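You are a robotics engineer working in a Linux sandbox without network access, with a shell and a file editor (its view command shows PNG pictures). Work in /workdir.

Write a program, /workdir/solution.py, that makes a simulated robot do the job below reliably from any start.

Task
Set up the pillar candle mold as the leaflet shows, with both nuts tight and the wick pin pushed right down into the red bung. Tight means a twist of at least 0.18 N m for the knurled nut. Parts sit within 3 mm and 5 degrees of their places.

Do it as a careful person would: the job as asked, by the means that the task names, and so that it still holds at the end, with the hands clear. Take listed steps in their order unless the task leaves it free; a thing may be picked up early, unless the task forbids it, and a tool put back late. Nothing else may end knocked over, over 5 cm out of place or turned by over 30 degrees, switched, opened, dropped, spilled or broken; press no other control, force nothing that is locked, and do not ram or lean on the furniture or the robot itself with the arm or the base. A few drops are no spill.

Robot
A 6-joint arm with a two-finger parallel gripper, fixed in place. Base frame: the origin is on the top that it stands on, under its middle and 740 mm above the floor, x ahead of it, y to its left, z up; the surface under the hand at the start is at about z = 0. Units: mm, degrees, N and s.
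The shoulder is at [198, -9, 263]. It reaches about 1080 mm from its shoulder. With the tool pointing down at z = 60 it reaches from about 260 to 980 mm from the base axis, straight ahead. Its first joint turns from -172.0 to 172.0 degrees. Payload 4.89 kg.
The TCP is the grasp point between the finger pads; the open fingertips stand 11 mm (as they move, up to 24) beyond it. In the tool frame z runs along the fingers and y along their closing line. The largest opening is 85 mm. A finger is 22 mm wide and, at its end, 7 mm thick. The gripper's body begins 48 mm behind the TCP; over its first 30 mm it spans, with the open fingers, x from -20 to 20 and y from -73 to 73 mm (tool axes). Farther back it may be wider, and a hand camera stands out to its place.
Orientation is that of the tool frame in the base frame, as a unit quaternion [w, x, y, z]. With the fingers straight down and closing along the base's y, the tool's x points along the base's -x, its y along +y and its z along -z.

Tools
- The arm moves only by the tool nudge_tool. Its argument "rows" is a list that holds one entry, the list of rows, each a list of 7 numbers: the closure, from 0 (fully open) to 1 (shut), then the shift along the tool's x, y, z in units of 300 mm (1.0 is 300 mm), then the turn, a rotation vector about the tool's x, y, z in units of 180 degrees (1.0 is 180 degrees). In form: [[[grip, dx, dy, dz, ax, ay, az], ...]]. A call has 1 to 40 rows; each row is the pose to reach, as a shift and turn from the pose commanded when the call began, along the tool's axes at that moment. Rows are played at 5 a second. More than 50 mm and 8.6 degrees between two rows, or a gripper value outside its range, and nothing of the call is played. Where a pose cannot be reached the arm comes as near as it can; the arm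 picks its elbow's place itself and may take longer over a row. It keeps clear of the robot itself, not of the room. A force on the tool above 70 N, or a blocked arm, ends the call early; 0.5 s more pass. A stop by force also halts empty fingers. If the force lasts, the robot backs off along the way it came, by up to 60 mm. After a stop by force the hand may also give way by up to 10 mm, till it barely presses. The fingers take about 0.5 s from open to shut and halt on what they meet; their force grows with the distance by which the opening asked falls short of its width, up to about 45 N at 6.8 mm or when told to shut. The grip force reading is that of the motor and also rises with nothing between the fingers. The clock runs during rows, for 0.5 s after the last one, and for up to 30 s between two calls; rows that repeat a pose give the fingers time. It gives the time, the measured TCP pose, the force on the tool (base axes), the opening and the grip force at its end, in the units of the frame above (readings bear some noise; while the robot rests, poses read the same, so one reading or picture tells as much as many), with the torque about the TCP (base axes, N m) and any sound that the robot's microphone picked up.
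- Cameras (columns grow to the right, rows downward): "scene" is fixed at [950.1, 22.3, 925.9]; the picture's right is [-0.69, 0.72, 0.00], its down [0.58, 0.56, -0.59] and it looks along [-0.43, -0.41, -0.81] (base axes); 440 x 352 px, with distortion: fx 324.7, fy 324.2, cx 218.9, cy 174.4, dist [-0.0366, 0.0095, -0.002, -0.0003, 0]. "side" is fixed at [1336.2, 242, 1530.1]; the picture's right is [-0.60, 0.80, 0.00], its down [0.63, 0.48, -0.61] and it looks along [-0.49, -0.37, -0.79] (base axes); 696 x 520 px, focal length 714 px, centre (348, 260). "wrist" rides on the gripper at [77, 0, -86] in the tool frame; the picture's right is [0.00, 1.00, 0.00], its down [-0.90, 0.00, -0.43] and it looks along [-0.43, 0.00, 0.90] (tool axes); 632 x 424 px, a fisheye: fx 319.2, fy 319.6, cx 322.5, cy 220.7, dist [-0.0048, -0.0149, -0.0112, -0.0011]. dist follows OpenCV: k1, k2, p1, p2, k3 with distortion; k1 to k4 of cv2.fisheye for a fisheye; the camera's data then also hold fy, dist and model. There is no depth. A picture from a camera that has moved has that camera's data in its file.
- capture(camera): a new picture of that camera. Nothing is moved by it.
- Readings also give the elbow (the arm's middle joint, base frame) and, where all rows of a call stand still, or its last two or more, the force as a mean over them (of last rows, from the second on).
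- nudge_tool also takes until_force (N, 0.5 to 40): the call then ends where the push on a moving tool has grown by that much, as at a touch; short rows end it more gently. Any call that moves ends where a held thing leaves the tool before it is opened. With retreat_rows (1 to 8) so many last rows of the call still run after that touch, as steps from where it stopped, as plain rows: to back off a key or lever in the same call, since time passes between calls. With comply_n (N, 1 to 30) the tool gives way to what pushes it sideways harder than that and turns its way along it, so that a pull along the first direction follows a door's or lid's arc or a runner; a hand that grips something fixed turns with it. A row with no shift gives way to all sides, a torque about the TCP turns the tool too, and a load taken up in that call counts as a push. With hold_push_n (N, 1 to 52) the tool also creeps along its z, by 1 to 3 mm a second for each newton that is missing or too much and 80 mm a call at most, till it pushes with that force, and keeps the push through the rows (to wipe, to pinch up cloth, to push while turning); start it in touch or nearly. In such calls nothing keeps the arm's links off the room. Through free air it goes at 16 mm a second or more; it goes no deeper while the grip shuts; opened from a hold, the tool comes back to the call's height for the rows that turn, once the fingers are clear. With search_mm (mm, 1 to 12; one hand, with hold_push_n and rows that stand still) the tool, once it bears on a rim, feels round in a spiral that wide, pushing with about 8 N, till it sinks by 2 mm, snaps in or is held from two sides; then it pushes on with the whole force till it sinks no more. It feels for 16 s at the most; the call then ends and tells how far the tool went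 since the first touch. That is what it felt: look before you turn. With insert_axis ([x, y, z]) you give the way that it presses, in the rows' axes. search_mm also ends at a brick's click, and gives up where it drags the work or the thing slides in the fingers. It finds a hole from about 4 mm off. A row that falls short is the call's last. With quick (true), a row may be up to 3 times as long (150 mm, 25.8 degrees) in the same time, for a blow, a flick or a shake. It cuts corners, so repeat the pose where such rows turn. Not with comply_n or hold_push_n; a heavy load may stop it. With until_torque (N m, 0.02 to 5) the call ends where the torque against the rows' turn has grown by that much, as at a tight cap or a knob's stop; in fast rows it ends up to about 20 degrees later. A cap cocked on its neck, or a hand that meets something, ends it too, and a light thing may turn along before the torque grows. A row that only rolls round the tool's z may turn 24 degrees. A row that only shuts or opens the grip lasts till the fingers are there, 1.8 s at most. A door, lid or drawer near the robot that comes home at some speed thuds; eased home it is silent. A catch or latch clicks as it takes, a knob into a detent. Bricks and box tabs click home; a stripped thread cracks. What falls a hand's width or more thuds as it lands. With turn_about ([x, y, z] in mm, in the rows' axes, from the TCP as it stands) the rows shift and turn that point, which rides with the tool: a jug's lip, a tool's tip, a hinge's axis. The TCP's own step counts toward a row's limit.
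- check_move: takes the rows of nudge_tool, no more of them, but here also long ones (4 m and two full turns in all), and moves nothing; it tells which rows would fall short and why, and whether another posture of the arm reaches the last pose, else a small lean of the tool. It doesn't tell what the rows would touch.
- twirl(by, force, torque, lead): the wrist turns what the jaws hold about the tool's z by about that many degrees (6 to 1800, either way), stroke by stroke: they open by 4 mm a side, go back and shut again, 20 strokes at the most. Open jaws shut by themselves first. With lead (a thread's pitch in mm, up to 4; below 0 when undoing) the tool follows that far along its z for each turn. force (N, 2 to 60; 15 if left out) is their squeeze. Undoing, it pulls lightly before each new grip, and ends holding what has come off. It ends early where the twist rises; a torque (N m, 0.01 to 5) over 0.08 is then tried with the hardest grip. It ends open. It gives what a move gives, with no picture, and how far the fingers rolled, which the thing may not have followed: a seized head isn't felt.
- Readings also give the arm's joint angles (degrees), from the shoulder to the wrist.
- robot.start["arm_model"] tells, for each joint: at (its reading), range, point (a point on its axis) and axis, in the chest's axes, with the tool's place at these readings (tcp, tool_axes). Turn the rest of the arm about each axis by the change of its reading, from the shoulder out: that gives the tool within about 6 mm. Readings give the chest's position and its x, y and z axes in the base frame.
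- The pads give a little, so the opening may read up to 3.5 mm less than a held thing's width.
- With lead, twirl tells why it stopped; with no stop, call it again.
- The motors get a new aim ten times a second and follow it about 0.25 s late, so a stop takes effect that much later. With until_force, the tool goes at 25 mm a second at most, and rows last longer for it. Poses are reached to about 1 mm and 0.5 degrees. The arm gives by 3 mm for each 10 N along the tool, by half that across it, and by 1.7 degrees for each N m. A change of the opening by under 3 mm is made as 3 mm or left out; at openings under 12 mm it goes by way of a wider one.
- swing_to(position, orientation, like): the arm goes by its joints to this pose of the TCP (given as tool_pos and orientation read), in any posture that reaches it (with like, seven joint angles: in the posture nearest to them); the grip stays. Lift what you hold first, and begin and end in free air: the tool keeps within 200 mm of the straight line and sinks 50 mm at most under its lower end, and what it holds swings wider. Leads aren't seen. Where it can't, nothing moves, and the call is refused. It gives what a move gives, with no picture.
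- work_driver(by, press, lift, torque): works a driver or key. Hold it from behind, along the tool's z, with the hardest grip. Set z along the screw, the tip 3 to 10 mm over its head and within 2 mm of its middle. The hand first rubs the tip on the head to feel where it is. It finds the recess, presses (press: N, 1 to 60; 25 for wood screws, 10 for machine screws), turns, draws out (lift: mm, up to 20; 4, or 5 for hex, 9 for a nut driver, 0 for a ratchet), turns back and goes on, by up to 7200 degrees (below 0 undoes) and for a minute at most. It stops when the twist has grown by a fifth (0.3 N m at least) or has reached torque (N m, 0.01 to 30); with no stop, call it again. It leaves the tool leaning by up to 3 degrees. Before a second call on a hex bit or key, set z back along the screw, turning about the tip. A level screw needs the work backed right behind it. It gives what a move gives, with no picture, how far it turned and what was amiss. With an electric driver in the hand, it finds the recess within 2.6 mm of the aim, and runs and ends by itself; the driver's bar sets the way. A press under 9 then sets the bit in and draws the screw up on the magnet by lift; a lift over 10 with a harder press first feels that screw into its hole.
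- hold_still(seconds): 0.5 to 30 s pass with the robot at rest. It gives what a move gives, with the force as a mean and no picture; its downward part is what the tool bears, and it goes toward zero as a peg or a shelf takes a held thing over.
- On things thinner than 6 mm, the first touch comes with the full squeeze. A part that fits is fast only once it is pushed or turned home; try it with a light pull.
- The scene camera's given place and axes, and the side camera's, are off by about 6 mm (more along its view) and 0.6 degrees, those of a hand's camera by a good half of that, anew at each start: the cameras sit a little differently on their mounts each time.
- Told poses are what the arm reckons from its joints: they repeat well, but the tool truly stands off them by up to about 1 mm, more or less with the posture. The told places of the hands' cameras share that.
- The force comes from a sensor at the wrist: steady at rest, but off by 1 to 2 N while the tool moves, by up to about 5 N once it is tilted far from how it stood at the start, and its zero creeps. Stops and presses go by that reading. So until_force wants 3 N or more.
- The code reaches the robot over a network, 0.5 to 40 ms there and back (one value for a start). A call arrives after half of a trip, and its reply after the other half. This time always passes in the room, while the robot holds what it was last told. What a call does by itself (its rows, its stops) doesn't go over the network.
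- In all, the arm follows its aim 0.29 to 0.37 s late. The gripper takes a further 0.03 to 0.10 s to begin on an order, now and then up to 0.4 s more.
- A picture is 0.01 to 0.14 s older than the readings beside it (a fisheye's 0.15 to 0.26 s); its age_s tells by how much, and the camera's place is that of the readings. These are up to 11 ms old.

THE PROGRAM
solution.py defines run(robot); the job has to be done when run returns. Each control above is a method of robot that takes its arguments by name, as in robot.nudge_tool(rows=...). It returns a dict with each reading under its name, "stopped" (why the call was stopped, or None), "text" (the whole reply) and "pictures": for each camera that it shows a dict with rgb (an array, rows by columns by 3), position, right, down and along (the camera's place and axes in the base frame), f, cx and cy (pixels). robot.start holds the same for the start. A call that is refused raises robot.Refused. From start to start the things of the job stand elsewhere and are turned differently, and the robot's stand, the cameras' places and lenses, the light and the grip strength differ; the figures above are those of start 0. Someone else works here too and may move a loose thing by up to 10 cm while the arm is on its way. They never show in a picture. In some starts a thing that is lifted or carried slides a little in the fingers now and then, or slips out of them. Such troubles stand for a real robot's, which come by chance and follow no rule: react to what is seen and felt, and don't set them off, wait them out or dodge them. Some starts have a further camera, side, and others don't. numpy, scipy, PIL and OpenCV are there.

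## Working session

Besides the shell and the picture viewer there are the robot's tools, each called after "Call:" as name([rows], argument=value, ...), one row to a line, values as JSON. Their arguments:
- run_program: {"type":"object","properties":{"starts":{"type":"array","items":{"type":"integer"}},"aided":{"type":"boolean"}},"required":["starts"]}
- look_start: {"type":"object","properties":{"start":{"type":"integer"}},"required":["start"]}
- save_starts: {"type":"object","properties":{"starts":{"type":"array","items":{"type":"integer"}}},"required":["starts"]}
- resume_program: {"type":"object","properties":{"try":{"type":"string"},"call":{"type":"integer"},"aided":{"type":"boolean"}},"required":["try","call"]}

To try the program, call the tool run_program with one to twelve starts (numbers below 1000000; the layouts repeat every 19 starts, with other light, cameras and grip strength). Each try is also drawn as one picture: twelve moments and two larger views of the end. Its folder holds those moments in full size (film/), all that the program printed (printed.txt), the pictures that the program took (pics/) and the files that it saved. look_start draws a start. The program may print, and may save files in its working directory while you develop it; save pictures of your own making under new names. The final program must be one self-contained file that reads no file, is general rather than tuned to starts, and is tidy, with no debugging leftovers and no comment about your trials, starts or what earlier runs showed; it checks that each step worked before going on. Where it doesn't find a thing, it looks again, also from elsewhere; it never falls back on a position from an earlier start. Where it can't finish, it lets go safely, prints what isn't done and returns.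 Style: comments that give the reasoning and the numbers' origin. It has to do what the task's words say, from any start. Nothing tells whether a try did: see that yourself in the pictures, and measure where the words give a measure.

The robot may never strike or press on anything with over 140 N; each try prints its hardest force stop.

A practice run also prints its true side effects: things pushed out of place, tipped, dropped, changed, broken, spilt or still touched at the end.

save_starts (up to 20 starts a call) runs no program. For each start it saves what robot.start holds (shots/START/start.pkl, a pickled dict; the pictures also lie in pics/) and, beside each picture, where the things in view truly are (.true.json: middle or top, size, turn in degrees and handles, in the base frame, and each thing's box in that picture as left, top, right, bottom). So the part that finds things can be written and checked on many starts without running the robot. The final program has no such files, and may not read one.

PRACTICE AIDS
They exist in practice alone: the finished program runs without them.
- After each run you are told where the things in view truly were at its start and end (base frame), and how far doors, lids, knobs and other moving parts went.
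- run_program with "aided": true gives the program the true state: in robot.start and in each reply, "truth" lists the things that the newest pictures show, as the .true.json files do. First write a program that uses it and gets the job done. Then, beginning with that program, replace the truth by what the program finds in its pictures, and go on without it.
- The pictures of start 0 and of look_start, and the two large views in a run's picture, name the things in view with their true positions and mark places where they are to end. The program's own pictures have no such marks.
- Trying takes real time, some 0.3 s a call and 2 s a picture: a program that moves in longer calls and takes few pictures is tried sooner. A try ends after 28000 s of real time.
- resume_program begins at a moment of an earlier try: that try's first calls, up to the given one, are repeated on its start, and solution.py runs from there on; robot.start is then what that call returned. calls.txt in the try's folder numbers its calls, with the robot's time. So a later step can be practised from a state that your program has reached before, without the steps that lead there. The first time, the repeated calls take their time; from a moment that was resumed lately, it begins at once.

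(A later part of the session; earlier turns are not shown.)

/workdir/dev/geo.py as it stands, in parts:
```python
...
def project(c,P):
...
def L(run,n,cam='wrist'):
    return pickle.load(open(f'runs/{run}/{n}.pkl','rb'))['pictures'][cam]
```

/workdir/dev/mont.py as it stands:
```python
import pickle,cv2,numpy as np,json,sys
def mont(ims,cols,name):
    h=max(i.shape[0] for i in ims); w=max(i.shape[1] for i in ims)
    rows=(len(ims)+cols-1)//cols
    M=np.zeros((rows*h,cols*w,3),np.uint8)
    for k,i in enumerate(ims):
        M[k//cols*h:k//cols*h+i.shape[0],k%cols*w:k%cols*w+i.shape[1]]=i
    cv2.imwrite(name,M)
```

View /workdir/tmp/a.png

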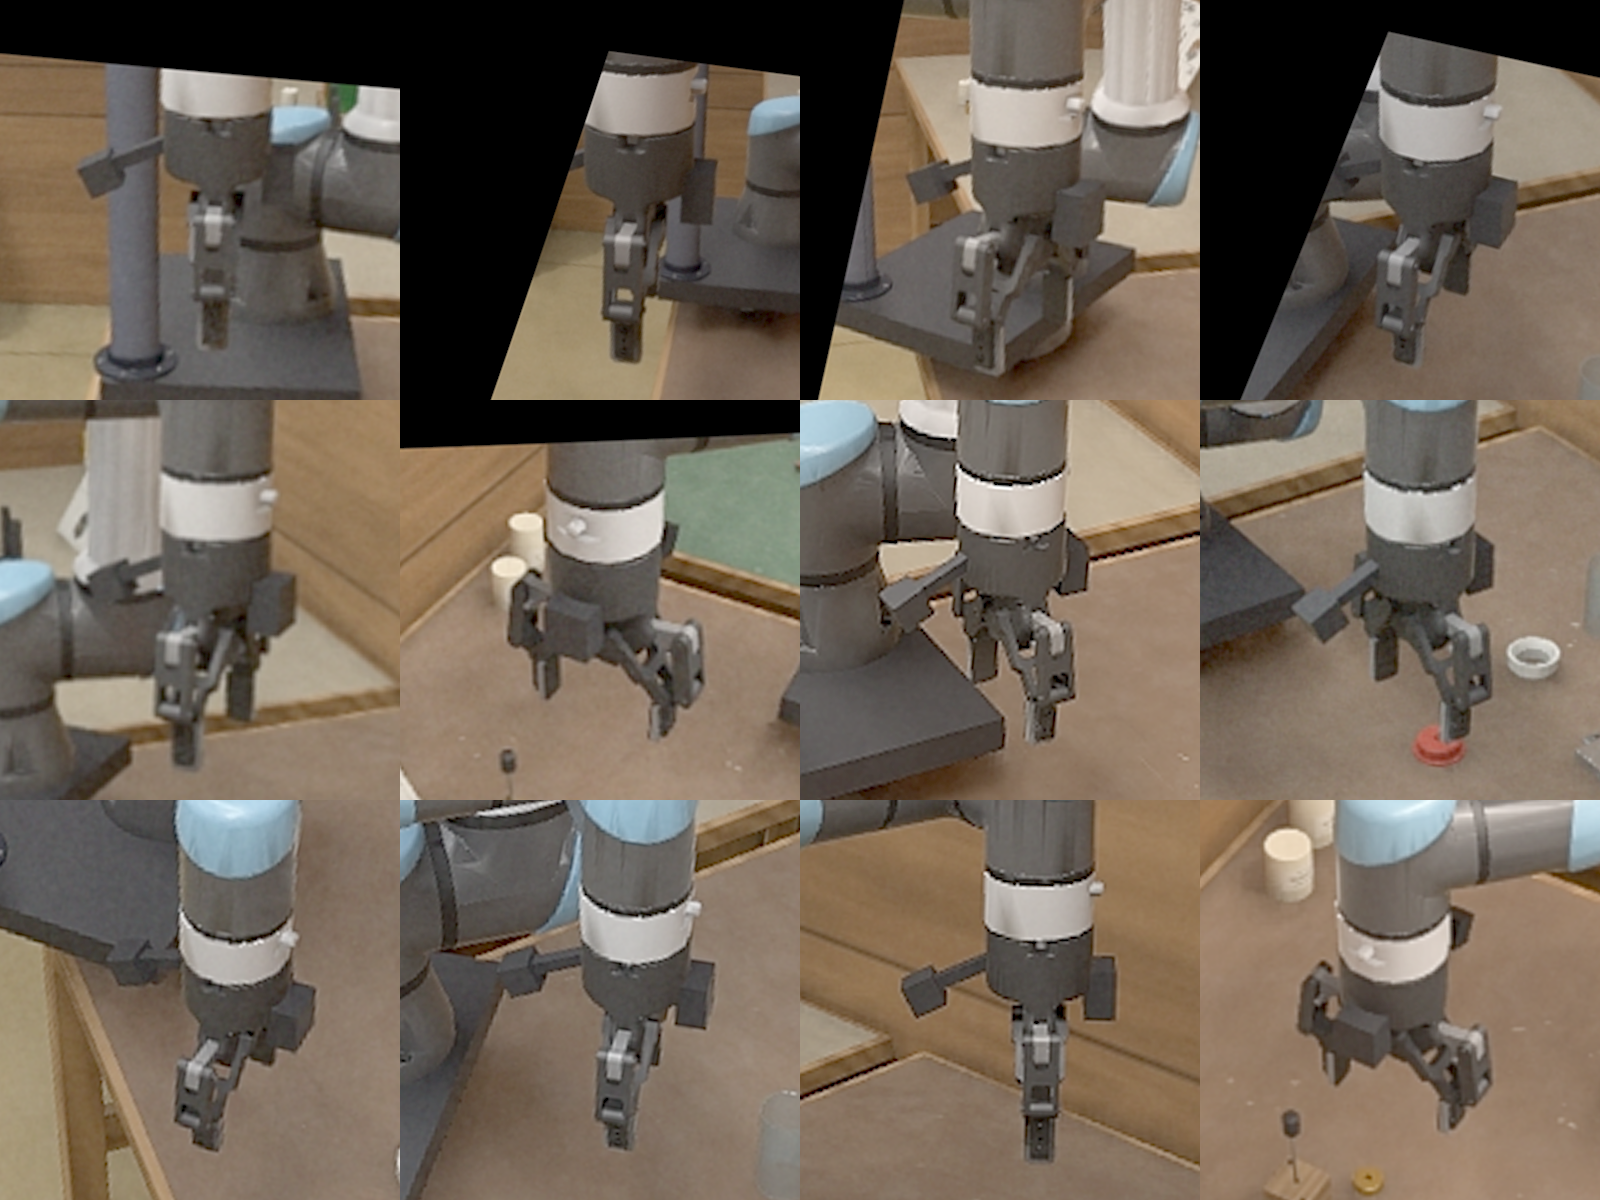

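Call:
run_program(starts=[0], aided=true)

```text
start 0: the program ran to its end; ended at 68 s after 50 calls; force stops 1, the hardest at 191 N; side effects: none; picture: runs/003_start0/film.png
truly, at the start (base frame, mm): silicone bung middle [733.0, -241.0, 9.0], turned 62.0 degrees; clear mold tube middle [637.0, -203.0, 45.0], turned 74.0 degrees; pouring collar middle [787.0, -344.0, 11.0], turned -18.0 degrees; clamp bar middle [332.0, -263.0, 5.0], turned -173.0 degrees; wick pin middle [401.0, -415.0, 73.0], turned 180.0 degrees; knurled nut middle [483.0, -285.0, 8.0], turned 155.0 degrees; knurled nut middle [339.0, -407.0, 8.0], turned -27.0 degrees; short cream pillar candle middle [33.0, -652.0, 30.0], turned 165.0 degrees; tall cream pillar candle middle [-50.0, -674.0, 40.0], turned -171.0 degrees
truly, at the end (base frame, mm): silicone bung middle [733.0, -241.0, 9.0], turned 62.0 degrees; clear mold tube middle [637.0, -203.0, 45.0], turned 74.0 degrees; pouring collar middle [787.0, -344.0, 11.0], turned -18.0 degrees; clamp bar middle [332.0, -263.0, 5.0], turned -173.0 degrees; wick pin middle [401.0, -415.0, 73.0], turned 180.0 degrees; knurled nut middle [483.0, -285.0, 8.0], turned 155.0 degrees
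bung1 [ 733.         -200.5929818    63.22253203] None [733.5, -201.0, 63.2]
bung2 [ 733.   -253.5    58.45] None [732.9, -253.7, 58.2]
collar1 [ 821.99350425 -323.7964909    65.22253203] None [817.2, -301.0, 65.3]
collar2 [ 772.22359009 -358.77640991   57.52814117] None [773.2, -340.7, 52.3]
tube1 [ 637.         -139.16947086  112.18372539] None [606.7, -146.4, 116.8]
nut1 [ 483.         -251.96302971   56.94598037] None [471.7, -273.6, 44.2]
nut2 [ 483.         -309.89694474   40.06888941] stopped in row 6: the force on the tool passed its limit at 191 N (the readings are from after the stop); the commanded pose is now the measured one [480.2, -339.1, 96.2]
pin1 [ 401.         -360.59520426  153.83911032] None [402.1, -360.0, 157.4]
bar1 [ 332.         -285.23031445   49.70839058] None [331.1, -285.1, 54.7]
base1 [ 600.        -288.1446806  171.7557938] None [602.5, -288.0, 170.4]
```

```bash
cd /workdir; cat runs/003_start0/calls.txt | tr '\n' ';'; python3 - <<'E'
import sys; sys.path.insert(0,'dev')
from mont import *; from geo import *
R='003_start0'
mont([L(R,n)['rgb'][:,:,::-1] for n in ['bung1','bung2','collar1','collar2','tube1','nut1','pin1','bar1','base1']],3,'tmp/b.png')
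for n in ['bung1','bung2','collar1','collar2','tube1','nut1','nut2','pin1','bar1','base1']:
    c=L(R,n); print(n,c['position'],c['right'],c['along'])
E
```

```text
1 2.2 s nudge_tool;2 5.5 s nudge_tool;3 7.9 s nudge_tool;4 7.9 s capture;5 9.5 s nudge_tool;6 11.2 s nudge_tool;7 13.2 s nudge_tool;8 13.2 s capture;9 14.8 s nudge_tool;10 17.1 s nudge_tool;11 19.1 s nudge_tool;12 19.1 s capture;13 20.7 s nudge_tool;14 22.8 s nudge_tool;15 24.8 s nudge_tool;16 24.8 s capture;17 26.5 s nudge_tool;18 28.9 s nudge_tool;19 30.5 s nudge_tool;20 30.5 s capture;21 31.8 s nudge_tool;22 33.4 s nudge_tool;23 35.4 s nudge_tool;24 35.4 s capture;25 37.0 s nudge_tool;26 39.1 s nudge_tool;27 40.7 s nudge_tool;28 40.7 s capture;29 42.1 s nudge_tool;30 44.3 s nudge_tool;31 45.8 s nudge_tool;32 45.8 s capture;33 46.8 s nudge_tool;34 48.8 s nudge_tool;35 50.9 s nudge_tool;36 50.9 s capture;37 52.5 s nudge_tool;38 55.4 s nudge_tool;39 57.7 s nudge_tool;40 57.7 s capture;41 58.7 s nudge_tool;42 61.1 s nudge_tool;43 61.2 s capture;44 61.2 s capture;45 64.6 s nudge_tool;46 64.6 s capture;47 64.7 s capture;48 68.1 s nudge_tool;49 68.1 s capture;50 68.1 s capture;bung1 [733.5 -86.8  79.9] [ 1.     -0.0045 -0.0012] [-0.0045 -0.9099 -0.4148]
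bung2 [ 732.5 -177.2  144.8] [ 1.    -0.004 -0.001] [-0.0026 -0.4273 -0.9041]
collar1 [ 905.9 -233.    92.3] [ 0.6119 -0.7897 -0.0439] [-0.7011 -0.5158 -0.4925]
collar2 [ 805.  -301.2  155.8] [ 0.7941 -0.6075 -0.0184] [-0.1213 -0.1289 -0.9843]
tube1 [590.4 -33.6 132.9] [0.99   0.1281 0.0581] [ 0.1407 -0.9015 -0.4092]
nut1 [ 454.7 -161.2   65.5] [0.9897 0.1331 0.0532] [ 0.1428 -0.8809 -0.4513]
nut2 [ 454.  -286.8  196.5] [0.9745 0.147  0.1696] [ 0.196  -0.1894 -0.9621]
pin1 [ 401.6 -245.   164.1] [ 0.9997 -0.0026 -0.0254] [-0.0109 -0.9423 -0.3346]
bar1 [ 333.2 -224.2  152.9] [ 0.9996 -0.0015 -0.0281] [-0.0275 -0.2687 -0.9628]
base1 [ 602.5 -178.4  206.5] [ 0.9998 -0.0038 -0.023 ] [-0.0161 -0.8248 -0.5653]
```

View /workdir/tmp/b.png

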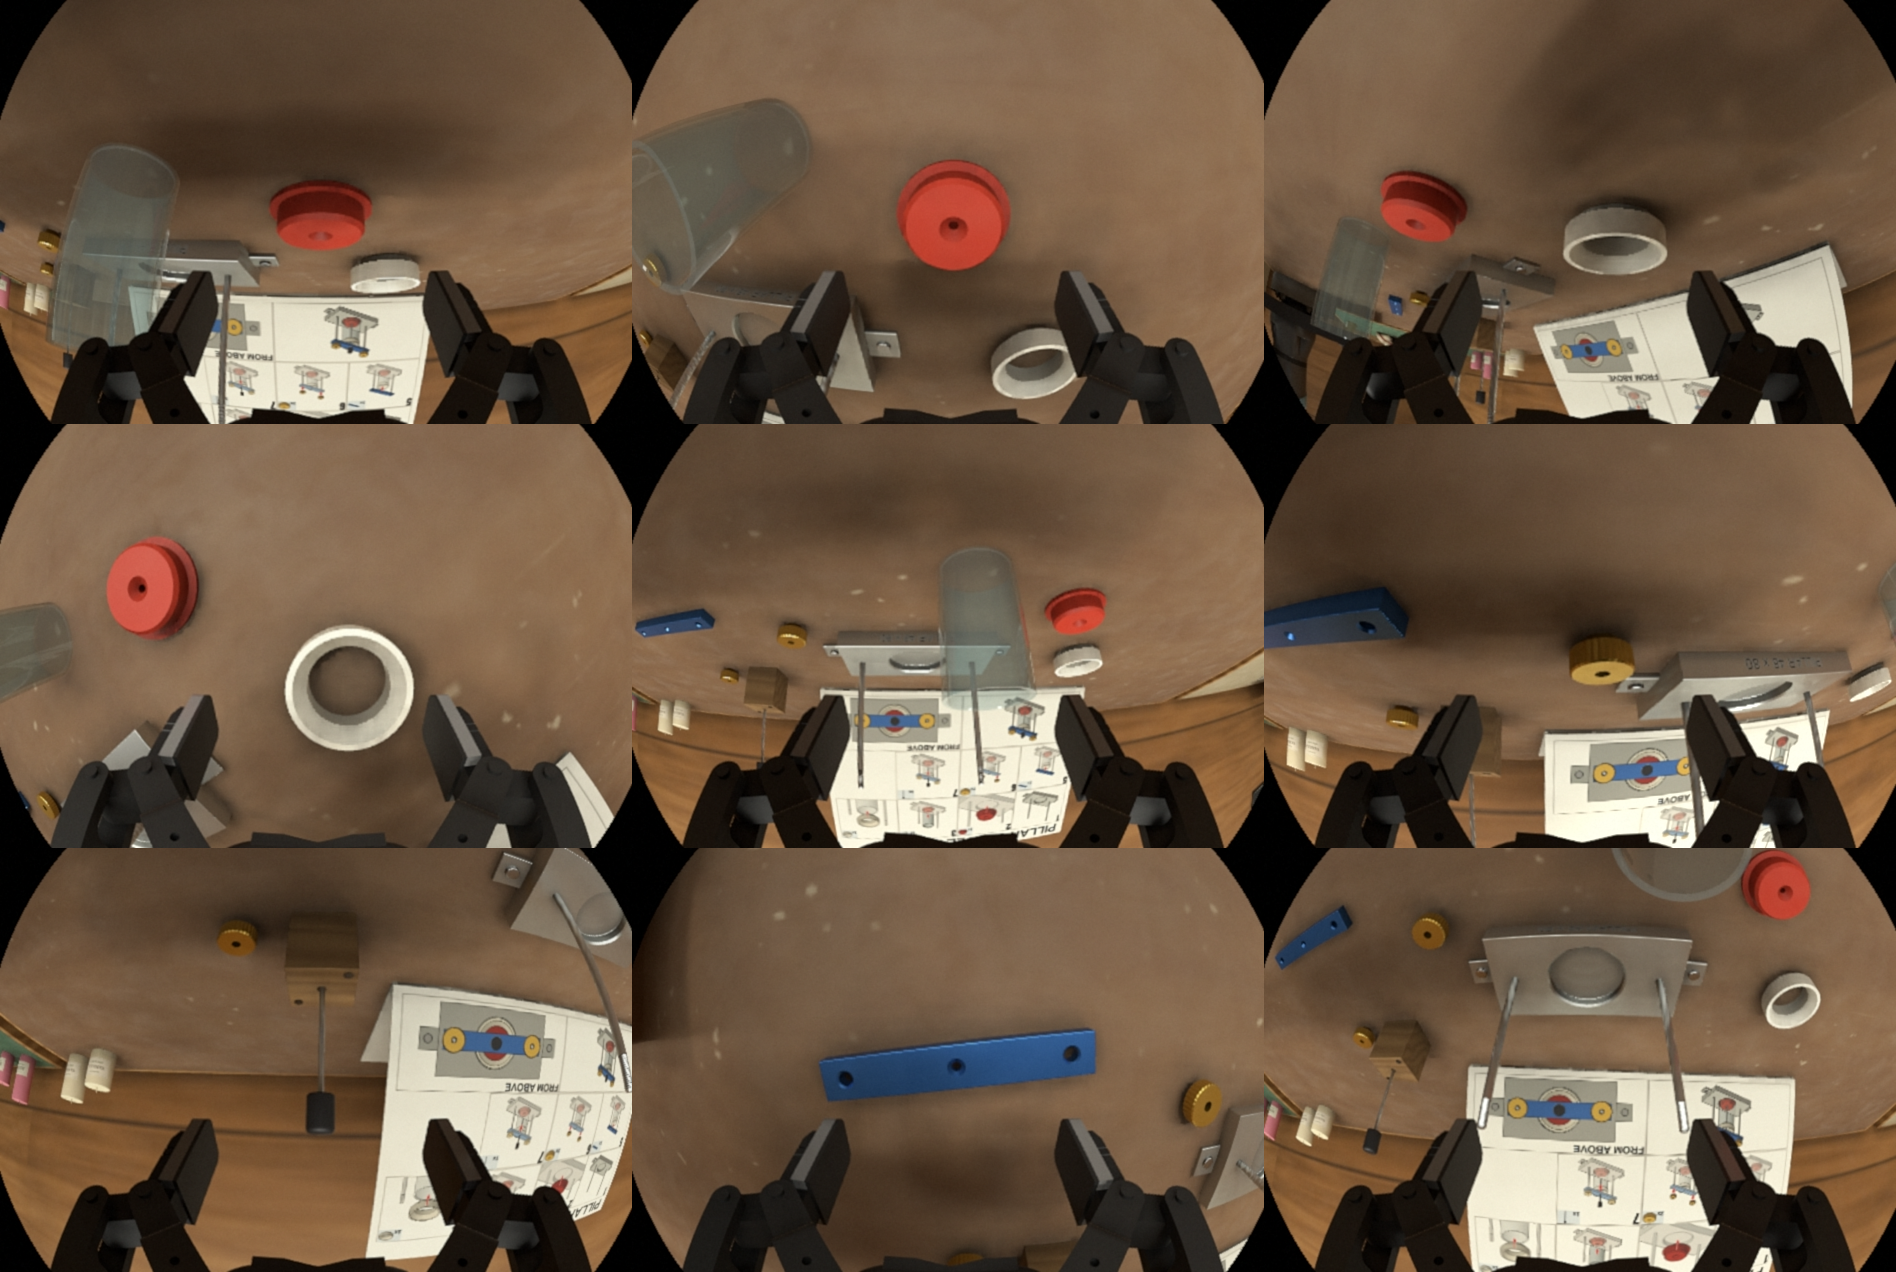

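View /workdir/runs/003_start0/film.png

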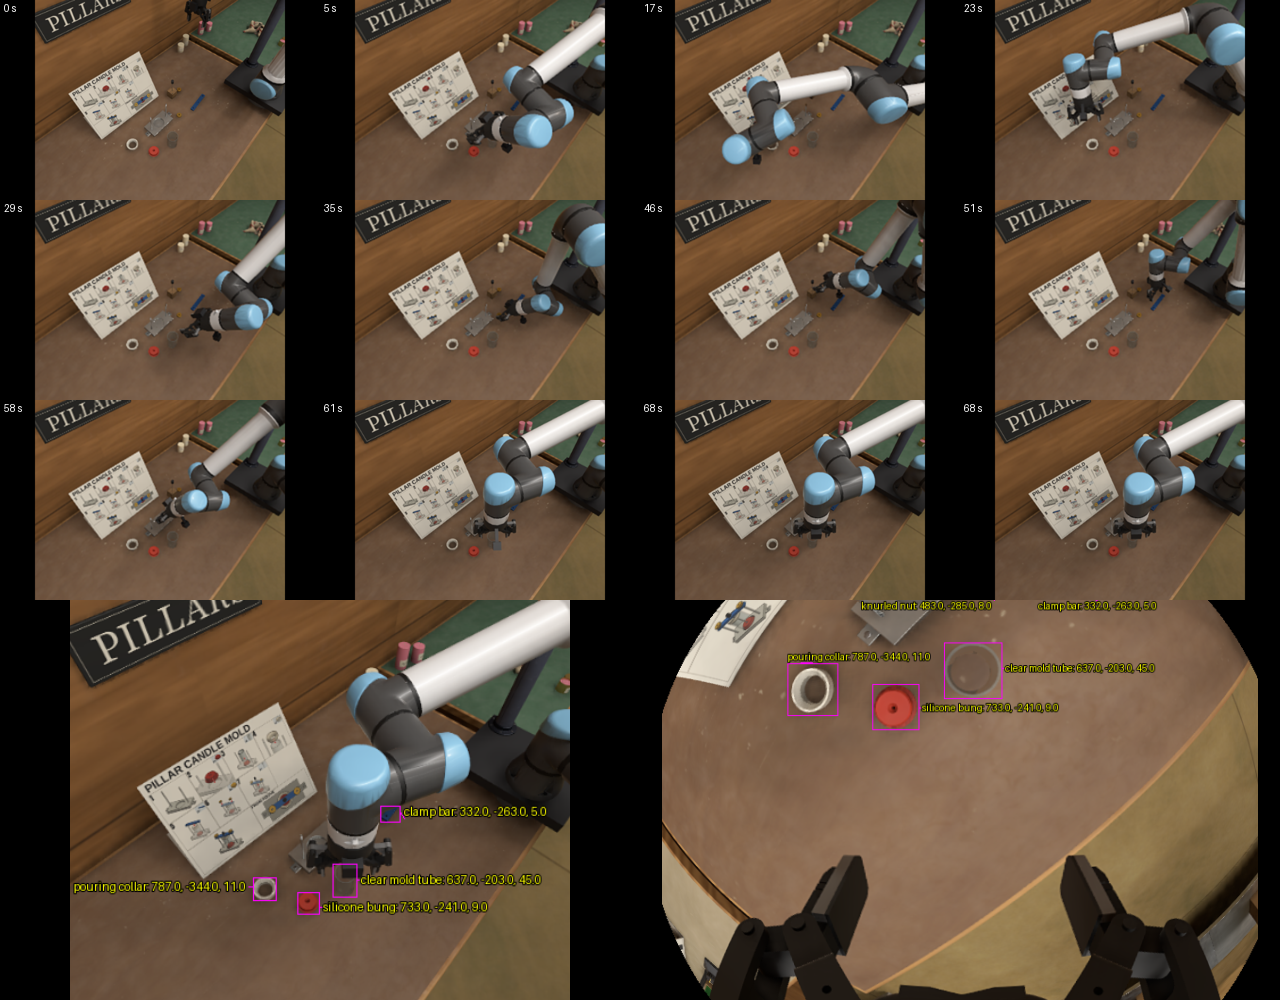

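```bash
cd /workdir; cat >> dev/geo.py <<'E'
def circ(c,r,z,n=72):
    a=np.linspace(0,2*np.pi,n,endpoint=False); return np.c_[c[0]+r*np.cos(a),c[1]+r*np.sin(a),np.full(n,z)]
def zoom(c,P,half,pts=(),s=5,gamma=.8):
    u=project(c,np.array(P,float)); o=u-half
    M=np.array([[s,0,-o[0]*s],[0,s,-o[1]*s]])
    im=cv2.warpAffine(c['rgb'],M,(int(2*half*s),int(2*half*s)),flags=cv2.INTER_CUBIC)[:,:,::-1]
    im=(255*(im/255.)**gamma).astype(np.uint8).copy()
    for Q in pts:
        for q in (project(c,Q)-o)*s: cv2.circle(im,(int(q[0]*16),int(q[1]*16)),14,(0,255,0),-1,cv2.LINE_AA,4)
    return im
E
python3 - <<'E'
import sys; sys.path.insert(0,'dev')
from mont import *; from geo import *
R='003_start0'
ims=[]
c=(733,-241); m=[circ(c,28,0,36),circ(c,28,4,36),circ(c,24,4,36),circ(c,23,18,36),circ(c,6,18,12)]
for n in ['bung1','bung2','collar2']: ims.append(zoom(L(R,n),[*c,9],64,m))
c=(787,-344); m=[circ(c,29,22,36),circ(c,29,8,36),circ(c,25,22,36),circ(c,23,0,36),circ(c,20,0,36)]
for n in ['bung1','collar1','collar2']: ims.append(zoom(L(R,n),[*c,9],64,m))
c=(483,-285); m=[circ(c,14,16,24),circ(c,14,5,24),circ(c,3,16,8),circ(c,8,0,16)]
ims.append(zoom(L(R,'nut1'),[*c,9],40,m,8))
c=(401,-415); m=[circ(c,8,141,16),circ(c,8,119,16),circ(c,1.5,45,8)]
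ims.append(zoom(L(R,'pin1'),[*c,90],106,m,3))
ims.append(zoom(L(R,'bar1'),[332+25,-260,10],80,[],4))
mont(ims,3,'tmp/a.png')
E
```

```text
(no output)
```

View /workdir/tmp/a.png

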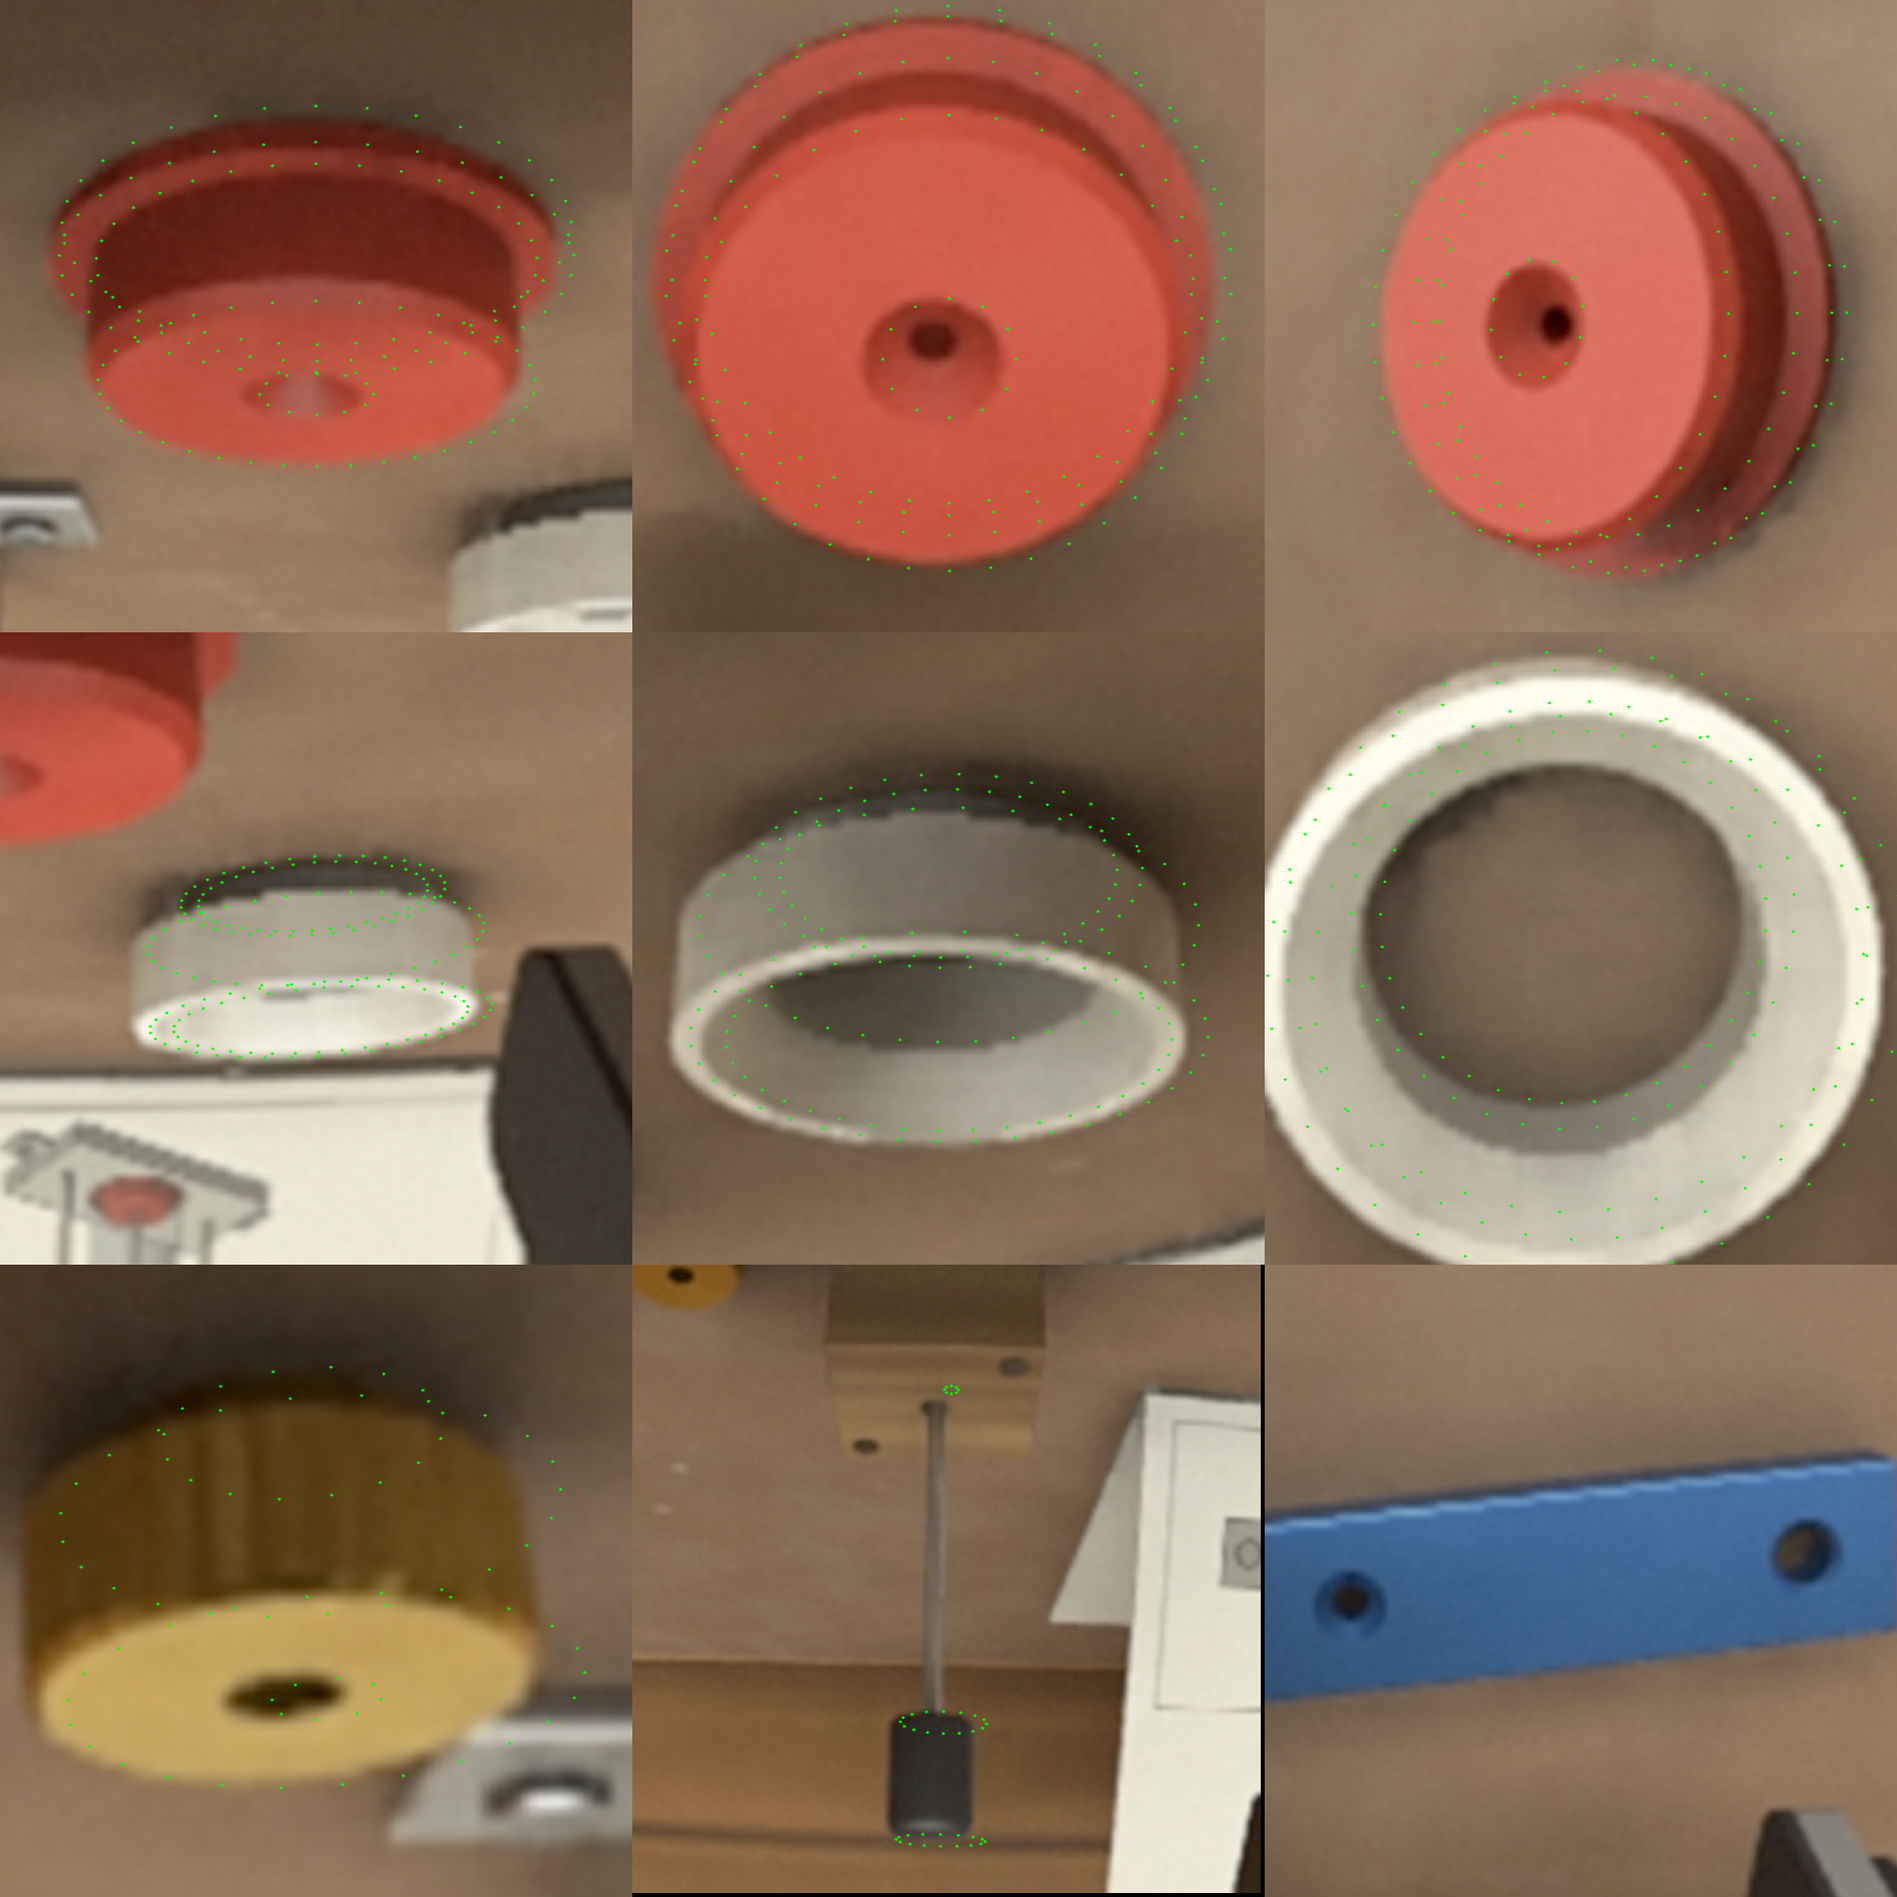

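```bash
cd /workdir; cat > dev/lib0.py <<'E'
import numpy as np, cv2, pickle, time
from scipy.spatial.transform import Rotation as Rot, Slerp
np.set_printoptions(precision=2,suppress=True)
def q2R(q): return Rot.from_quat([q[1],q[2],q[3],q[0]]).as_matrix()
def down(yaw,pitch=0):
    a=np.radians(yaw); x=np.array([np.cos(a),np.sin(a),0]); z=np.array([0,0,-1.]); y=np.cross(z,x)
    return np.c_[x,y,z]@Rot.from_euler('y',-pitch,degrees=True).as_matrix()
def brief(o):
    t=[l for l in o['text'].split('\n') if not l.startswith(('chest','elbow','joint'))]
    return ' | '.join(t)
class Arm:
    def __init__(s,robot):
        s.r=robot; s.g=1-robot.start['grip_width']/85; s.g=max(s.g,0); s.take(robot.start); s.verbose=True
    def take(s,o):
        s.last=o; s.p=np.array(o['tool_pos'],float); s.R=q2R(o['orientation']); return o
    def go(s,p=None,R=None,w=None,step=40,hold=0,tag='',**kw):
        p=s.p if p is None else np.array(p,float); R=s.R if R is None else R; g=s.g if w is None else 1-w/85
        d=s.R.T@(p-s.p); v=Rot.from_matrix(s.R.T@R).as_rotvec(degrees=True)
        n=int(max(1,np.ceil(np.linalg.norm(d)/step),np.ceil(np.linalg.norm(v)/8)))
        n=min(n,40-hold)
        rows=[[g,*map(float,d*min(k,n)/n/300),*map(float,v*min(k,n)/n/180)] for k in range(1,n+1+hold)]
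        o=s.take(s.r.nudge_tool(rows=[rows],**kw)); s.g=g
        if tag: print(tag,'->',p,brief(o))
        return o
    def settle(s,p,R,tag=''):
        s.go(p,R,hold=1)
        for _ in range(3):
            if np.linalg.norm(s.p-p)<.25 and Rot.from_matrix(s.R.T@R).magnitude()<.003: break
            s.go(p,R,hold=1)
        if tag: print(tag,'->',p,brief(s.last))
    def dz(s,d,**kw): return s.go(s.p+[0,0,d],**kw)
    def snap(s,name,cam='wrist'):
        o=s.r.capture(camera=cam); o['arm']={k:v for k,v in s.last.items() if k!='pictures'}
        pickle.dump(o,open(f'{name}.pkl','wb')); return o
E
cat dev/lib0.py > solution.py; cat >> solution.py <<'E'
def run(robot):
    a=Arm(robot)
    R=down(135)
    a.go([520,-150,200],R)
    for i in range(3): a.go([520,-150,60],R,hold=1,tag='conv')
    for d in [.2,.2,.2,-.2,-.2,-.2,.5,-.5,1,-1]:
        a.go(a.p+[d,0,0],hold=1,tag=f'small {d}')
    for w in [85,70,56,47,28,16,0]:
        a.go([520,-150,36],R,w=w,hold=4); a.snap(f'w{w}')
        a.go([520,-150,5],R,step=1.5,until_force=4,tag=f'touch {w}')
        print(brief(a.take(robot.hold_still(seconds=.5))))
    a.go([520,-150,200]); 
    a.settle(np.array([600,-335,180.]),R,'over')
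    a.go([600,-335,50],R,until_force=6,tag='in')
    a.go([600,-335,25],R,step=1.5,until_force=4,tag='floor')
    a.go([600,-335,180.],R)
    a.go([656,-335,175.],R)
    a.go([656,-335,150],R,step=1.5,until_force=4,tag='stud')
    a.go([656,-335,200.],R)
E
```

```text
(no output)
```

Call:
run_program(starts=[0], aided=true)

```text
start 0: the program ran to its end; ended at 82 s after 53 calls; force stops 0; side effects: none; picture: runs/004_start0/film.png
truly, at the start (base frame, mm): silicone bung middle [733.0, -241.0, 9.0], turned 62.0 degrees; clear mold tube middle [637.0, -203.0, 45.0], turned 74.0 degrees; pouring collar middle [787.0, -344.0, 11.0], turned -18.0 degrees; clamp bar middle [332.0, -263.0, 5.0], turned -173.0 degrees; wick pin middle [401.0, -415.0, 73.0], turned 180.0 degrees; knurled nut middle [483.0, -285.0, 8.0], turned 155.0 degrees; knurled nut middle [339.0, -407.0, 8.0], turned -27.0 degrees; short cream pillar candle middle [33.0, -652.0, 30.0], turned 165.0 degrees; tall cream pillar candle middle [-50.0, -674.0, 40.0], turned -171.0 degrees
truly, at the end (base frame, mm): silicone bung middle [733.0, -241.0, 9.0], turned 62.0 degrees; clear mold tube middle [637.0, -203.0, 45.0], turned 74.0 degrees; pouring collar middle [787.0, -344.0, 11.0], turned -18.0 degrees; clamp bar middle [332.0, -263.0, 5.0], turned -173.0 degrees; wick pin middle [401.0, -415.0, 73.0], turned 180.0 degrees; knurled nut middle [483.0, -285.0, 8.0], turned 155.0 degrees; knurled nut middle [339.0, -407.0, 8.0], turned -27.0 degrees; leaflet middle [666.0, -575.0, 133.0], turned 178.0 degrees
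 0.001] | ft_force: [0.2, -0.1, 0.9] | mean force: [0.34, -0.25, 0.93] | wrist_torque: [0.02, 0.07, 0.01] | grip_width: 28.5 | grasp_force: 0.1
touch 16 -> [ 520. -150.    5.] t: 53.4 | tool_pos: [519.4, -150.7, 24.4] | orientation: [-0.001, 0.384, 0.923, 0.002] | ft_force: [-0.1, -0.4, 0.8] | wrist_torque: [0.04, -0.01, -0.01] | grip_width: 16.3 | grasp_force: 0.0 | stopped in row 10: the force on the tool changed by as much as was asked; the commanded pose now lies on the row's line, as far along as the tool got
t: 54.4 | tool_pos: [519.4, -150.7, 24.4] | orientation: [-0.001, 0.384, 0.923, 0.002] | ft_force: [-0.1, -0.6, 0.6] | mean force: [0.04, -0.44, 0.68] | wrist_torque: [0.07, 0.0, 0.0] | grip_width: 16.3 | grasp_force: 0.0
touch 0 -> [ 520. -150.    5.] t: 58.6 | tool_pos: [520.2, -149.3, 24.0] | orientation: [0.001, 0.38, 0.925, -0.003] | ft_force: [0.5, 0.0, 1.2] | wrist_torque: [-0.01, 0.07, 0.0] | grip_width: 0.0 | grasp_force: 32.9 | stopped in row 10: the force on the tool changed by as much as was asked; the commanded pose now lies on the row's line, as far along as the tool got
t: 59.6 | tool_pos: [520.2, -149.3, 24.0] | orientation: [0.001, 0.38, 0.925, -0.003] | ft_force: [0.2, 0.1, 0.8] | mean force: [0.23, 0.03, 1.0] | wrist_torque: [-0.02, 0.05, 0.02] | grip_width: 0.0 | grasp_force: 32.9
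over -> [ 600. -335.  180.] t: 66.4 | tool_pos: [599.7, -335.4, 180.3] | orientation: [-0.005, 0.38, 0.925, -0.001] | ft_force: [0.5, -0.1, 0.1] | wrist_torque: [0.0, 0.09, 0.0] | grip_width: 0.0 | grasp_force: 32.9
in -> [ 600. -335.   50.] t: 72.2 | tool_pos: [600.4, -335.1, 50.0] | orientation: [0.0, 0.384, 0.923, 0.002] | ft_force: [0.2, -0.3, 0.7] | wrist_torque: [0.04, 0.03, 0.0] | grip_width: 0.0 | grasp_force: 32.7
floor -> [ 600. -335.   25.] t: 75.7 | tool_pos: [600.1, -335.3, 32.1] | orientation: [0.002, 0.384, 0.923, -0.004] | ft_force: [0.3, 0.2, 1.0] | wrist_torque: [-0.01, 0.07, 0.02] | grip_width: 0.0 | grasp_force: 33.2 | stopped in row 15: the force on the tool changed by as much as was asked; the commanded pose now lies on the row's line, as far along as the tool got
stud -> [ 656. -335.  150.] t: 80.7 | tool_pos: [655.9, -335.7, 164.3] | orientation: [-0.003, 0.384, 0.923, -0.002] | ft_force: [0.1, -0.4, 1.3] | wrist_torque: [0.03, 0.03, 0.01] | grip_width: 0.0 | grasp_force: 32.9 | stopped in row 10: the force on the tool changed by as much as was asked; the commanded pose now lies on the row's line, as far along as the tool got
```

```bash
cd /workdir; cat runs/004*/printed.txt
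```

```text
conv -> [ 520. -150.   60.] t: 6.6 | tool_pos: [520.7, -149.7, 59.7] | orientation: [0.001, 0.382, 0.924, 0.0] | ft_force: [0.2, -0.3, 0.1] | wrist_torque: [0.04, 0.03, 0.0] | grip_width: 85.1 | grasp_force: 0.1
conv -> [ 520. -150.   60.] t: 7.6 | tool_pos: [520.4, -149.7, 60.6] | orientation: [0.001, 0.382, 0.924, 0.0] | ft_force: [0.4, -0.4, 0.5] | wrist_torque: [0.05, 0.05, 0.0] | grip_width: 85.1 | grasp_force: 0.0
conv -> [ 520. -150.   60.] t: 8.6 | tool_pos: [519.7, -150.5, 59.4] | orientation: [0.001, 0.386, 0.923, 0.0] | ft_force: [0.3, -0.3, 0.4] | wrist_torque: [0.04, 0.06, 0.0] | grip_width: 85.1 | grasp_force: 0.1
small 0.2 -> [ 519.9 -150.5   59.4] t: 9.7 | tool_pos: [519.8, -150.5, 59.4] | orientation: [0.001, 0.386, 0.923, 0.0] | ft_force: [0.3, -0.3, 0.4] | wrist_torque: [0.04, 0.06, 0.0] | grip_width: 85.1 | grasp_force: 0.1
small 0.2 -> [ 520.  -150.5   59.4] t: 10.7 | tool_pos: [519.8, -150.5, 59.4] | orientation: [0.001, 0.386, 0.923, 0.0] | ft_force: [0.5, -0.1, 0.5] | wrist_torque: [0.01, 0.07, 0.0] | grip_width: 85.1 | grasp_force: 0.1
small 0.2 -> [ 520.  -150.5   59.4] t: 11.7 | tool_pos: [519.8, -150.5, 59.4] | orientation: [0.001, 0.386, 0.923, 0.0] | ft_force: [0.4, -0.1, 0.5] | wrist_torque: [0.0, 0.06, 0.0] | grip_width: 85.1 | grasp_force: 0.2
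small -0.2 -> [ 519.6 -150.5   59.4] t: 12.7 | tool_pos: [519.8, -150.5, 59.4] | orientation: [0.001, 0.386, 0.923, 0.0] | ft_force: [0.5, -0.4, 0.6] | wrist_torque: [0.05, 0.08, 0.0] | grip_width: 85.1 | grasp_force: 0.1
small -0.2 -> [ 519.6 -150.5   59.4] t: 13.8 | tool_pos: [519.8, -150.5, 59.4] | orientation: [0.001, 0.386, 0.923, 0.0] | ft_force: [0.3, 0.0, 0.1] | wrist_torque: [0.0, 0.05, 0.0] | grip_width: 85.1 | grasp_force: 0.0
small -0.2 -> [ 519.6 -150.5   59.4] t: 14.8 | tool_pos: [519.8, -150.5, 59.4] | orientation: [0.001, 0.386, 0.923, 0.0] | ft_force: [0.3, 0.0, 0.3] | wrist_torque: [-0.01, 0.04, 0.0] | grip_width: 85.1 | grasp_force: 0.1
small 0.5 -> [ 520.3 -150.5   59.4] t: 15.8 | tool_pos: [519.8, -150.5, 59.4] | orientation: [0.001, 0.386, 0.923, 0.0] | ft_force: [0.3, -0.1, 0.4] | wrist_torque: [0.01, 0.05, 0.0] | grip_width: 85.1 | grasp_force: 0.0
small -0.5 -> [ 519.3 -150.5   59.4] t: 16.8 | tool_pos: [519.8, -150.5, 59.4] | orientation: [0.001, 0.386, 0.923, 0.0] | ft_force: [0.4, -0.3, 0.3] | wrist_torque: [0.05, 0.06, 0.0] | grip_width: 85.1 | grasp_force: 0.1
small 1 -> [ 520.8 -150.5   59.4] t: 17.9 | tool_pos: [520.4, -149.6, 59.5] | orientation: [0.001, 0.386, 0.923, 0.0] | ft_force: [0.6, -0.2, 0.4] | wrist_torque: [0.02, 0.09, -0.01] | grip_width: 85.1 | grasp_force: 0.1
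small -1 -> [ 519.4 -149.6   59.5] t: 18.9 | tool_pos: [519.7, -150.6, 59.2] | orientation: [0.001, 0.386, 0.923, 0.0] | ft_force: [0.4, -0.4, 0.3] | wrist_torque: [0.04, 0.07, 0.0] | grip_width: 85.1 | grasp_force: 0.1
touch 85 -> [ 520. -150.    5.] t: 25.0 | tool_pos: [520.4, -150.1, 11.0] | orientation: [0.001, 0.382, 0.924, 0.0] | ft_force: [0.8, -0.4, 1.4] | wrist_torque: [0.03, 0.06, 0.01] | grip_width: 85.1 | grasp_force: 0.4 | stopped in row 20: the force on the tool changed by as much as was asked; the commanded pose now lies on the row's line, as far along as the tool got
t: 26.0 | tool_pos: [520.3, -150.0, 11.0] | orientation: [0.001, 0.382, 0.924, 0.0] | ft_force: [0.3, -0.4, 1.0] | mean force: [0.53, -0.43, 1.05] | wrist_torque: [0.06, 0.02, 0.0] | grip_width: 85.1 | grasp_force: 0.1
touch 70 -> [ 520. -150.    5.] t: 31.5 | tool_pos: [520.5, -150.0, 16.3] | orientation: [0.001, 0.382, 0.924, 0.0] | ft_force: [0.6, -0.2, 1.0] | wrist_torque: [0.04, 0.09, 0.01] | grip_width: 70.4 | grasp_force: 0.1 | stopped in row 16: the force on the tool changed by as much as was asked; the commanded pose now lies on the row's line, as far along as the tool got
t: 32.5 | tool_pos: [520.5, -150.0, 16.3] | orientation: [0.001, 0.382, 0.924, 0.0] | ft_force: [0.2, 0.4, 0.4] | mean force: [0.3, 0.07, 0.71] | wrist_torque: [-0.03, 0.06, 0.01] | grip_width: 70.4 | grasp_force: 0.2
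touch 56 -> [ 520. -150.    5.] t: 37.3 | tool_pos: [519.8, -149.6, 19.9] | orientation: [0.001, 0.382, 0.924, 0.0] | ft_force: [0.3, -0.7, 1.5] | wrist_torque: [0.07, 0.07, -0.01] | grip_width: 56.3 | grasp_force: 0.1 | stopped in row 13: the force on the tool changed by as much as was asked; the commanded pose now lies on the row's line, as far along as the tool got
t: 38.3 | tool_pos: [519.8, -149.5, 19.9] | orientation: [0.001, 0.382, 0.924, 0.0] | ft_force: [0.1, -0.3, 0.9] | mean force: [0.3, -0.35, 0.93] | wrist_torque: [0.02, 0.03, -0.01] | grip_width: 56.3 | grasp_force: 0.0
touch 47 -> [ 520. -150.    5.] t: 42.9 | tool_pos: [520.6, -150.4, 21.8] | orientation: [-0.003, 0.386, 0.923, -0.001] | ft_force: [0.4, -0.5, 1.3] | wrist_torque: [0.03, 0.05, -0.01] | grip_width: 47.2 | grasp_force: 0.0 | stopped in row 12: the force on the tool changed by as much as was asked; the commanded pose now lies on the row's line, as far along as the tool got
t: 43.9 | tool_pos: [520.6, -150.4, 21.8] | orientation: [-0.004, 0.386, 0.923, -0.002] | ft_force: [0.4, -0.5, 1.2] | mean force: [0.52, -0.33, 1.09] | wrist_torque: [0.04, 0.03, 0.0] | grip_width: 47.2 | grasp_force: 0.0
touch 28 -> [ 520. -150.    5.] t: 48.2 | tool_pos: [520.1, -149.7, 23.7] | orientation: [0.002, 0.38, 0.925, 0.001] | ft_force: [0.4, -0.3, 1.1] | wrist_torque: [0.04, 0.07, 0.01] | grip_width: 28.5 | grasp_force: 0.0 | stopped in row 10: the force on the tool changed by as much as was asked; the commanded pose now lies on the row's line, as far along as the tool got
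t: 49.2 | tool_pos: [520.1, -149.7, 23.8] | orientation: [0.003, 0.38, 0.925, 0.001] | ft_force: [0.2, -0.1, 0.9] | mean force: [0.34, -0.25, 0.93] | wrist_torque: [0.02, 0.07, 0.01] | grip_width: 28.5 | grasp_force: 0.1
touch 16 -> [ 520. -150.    5.] t: 53.4 | tool_pos: [519.4, -150.7, 24.4] | orientation: [-0.001, 0.384, 0.923, 0.002] | ft_force: [-0.1, -0.4, 0.8] | wrist_torque: [0.04, -0.01, -0.01] | grip_width: 16.3 | grasp_force: 0.0 | stopped in row 10: the force on the tool changed by as much as was asked; the commanded pose now lies on the row's line, as far along as the tool got
t: 54.4 | tool_pos: [519.4, -150.7, 24.4] | orientation: [-0.001, 0.384, 0.923, 0.002] | ft_force: [-0.1, -0.6, 0.6] | mean force: [0.04, -0.44, 0.68] | wrist_torque: [0.07, 0.0, 0.0] | grip_width: 16.3 | grasp_force: 0.0
touch 0 -> [ 520. -150.    5.] t: 58.6 | tool_pos: [520.2, -149.3, 24.0] | orientation: [0.001, 0.38, 0.925, -0.003] | ft_force: [0.5, 0.0, 1.2] | wrist_torque: [-0.01, 0.07, 0.0] | grip_width: 0.0 | grasp_force: 32.9 | stopped in row 10: the force on the tool changed by as much as was asked; the commanded pose now lies on the row's line, as far along as the tool got
t: 59.6 | tool_pos: [520.2, -149.3, 24.0] | orientation: [0.001, 0.38, 0.925, -0.003] | ft_force: [0.2, 0.1, 0.8] | mean force: [0.23, 0.03, 1.0] | wrist_torque: [-0.02, 0.05, 0.02] | grip_width: 0.0 | grasp_force: 32.9
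over -> [ 600. -335.  180.] t: 66.4 | tool_pos: [599.7, -335.4, 180.3] | orientation: [-0.005, 0.38, 0.925, -0.001] | ft_force: [0.5, -0.1, 0.1] | wrist_torque: [0.0, 0.09, 0.0] | grip_width: 0.0 | grasp_force: 32.9
in -> [ 600. -335.   50.] t: 72.2 | tool_pos: [600.4, -335.1, 50.0] | orientation: [0.0, 0.384, 0.923, 0.002] | ft_force: [0.2, -0.3, 0.7] | wrist_torque: [0.04, 0.03, 0.0] | grip_width: 0.0 | grasp_force: 32.7
floor -> [ 600. -335.   25.] t: 75.7 | tool_pos: [600.1, -335.3, 32.1] | orientation: [0.002, 0.384, 0.923, -0.004] | ft_force: [0.3, 0.2, 1.0] | wrist_torque: [-0.01, 0.07, 0.02] | grip_width: 0.0 | grasp_force: 33.2 | stopped in row 15: the force on the tool changed by as much as was asked; the commanded pose now lies on the row's line, as far along as the tool got
stud -> [ 656. -335.  150.] t: 80.7 | tool_pos: [655.9, -335.7, 164.3] | orientation: [-0.003, 0.384, 0.923, -0.002] | ft_force: [0.1, -0.4, 1.3] | wrist_torque: [0.03, 0.03, 0.01] | grip_width: 0.0 | grasp_force: 32.9 | stopped in row 10: the force on the tool changed by as much as was asked; the commanded pose now lies on the row's line, as far along as the tool got
```

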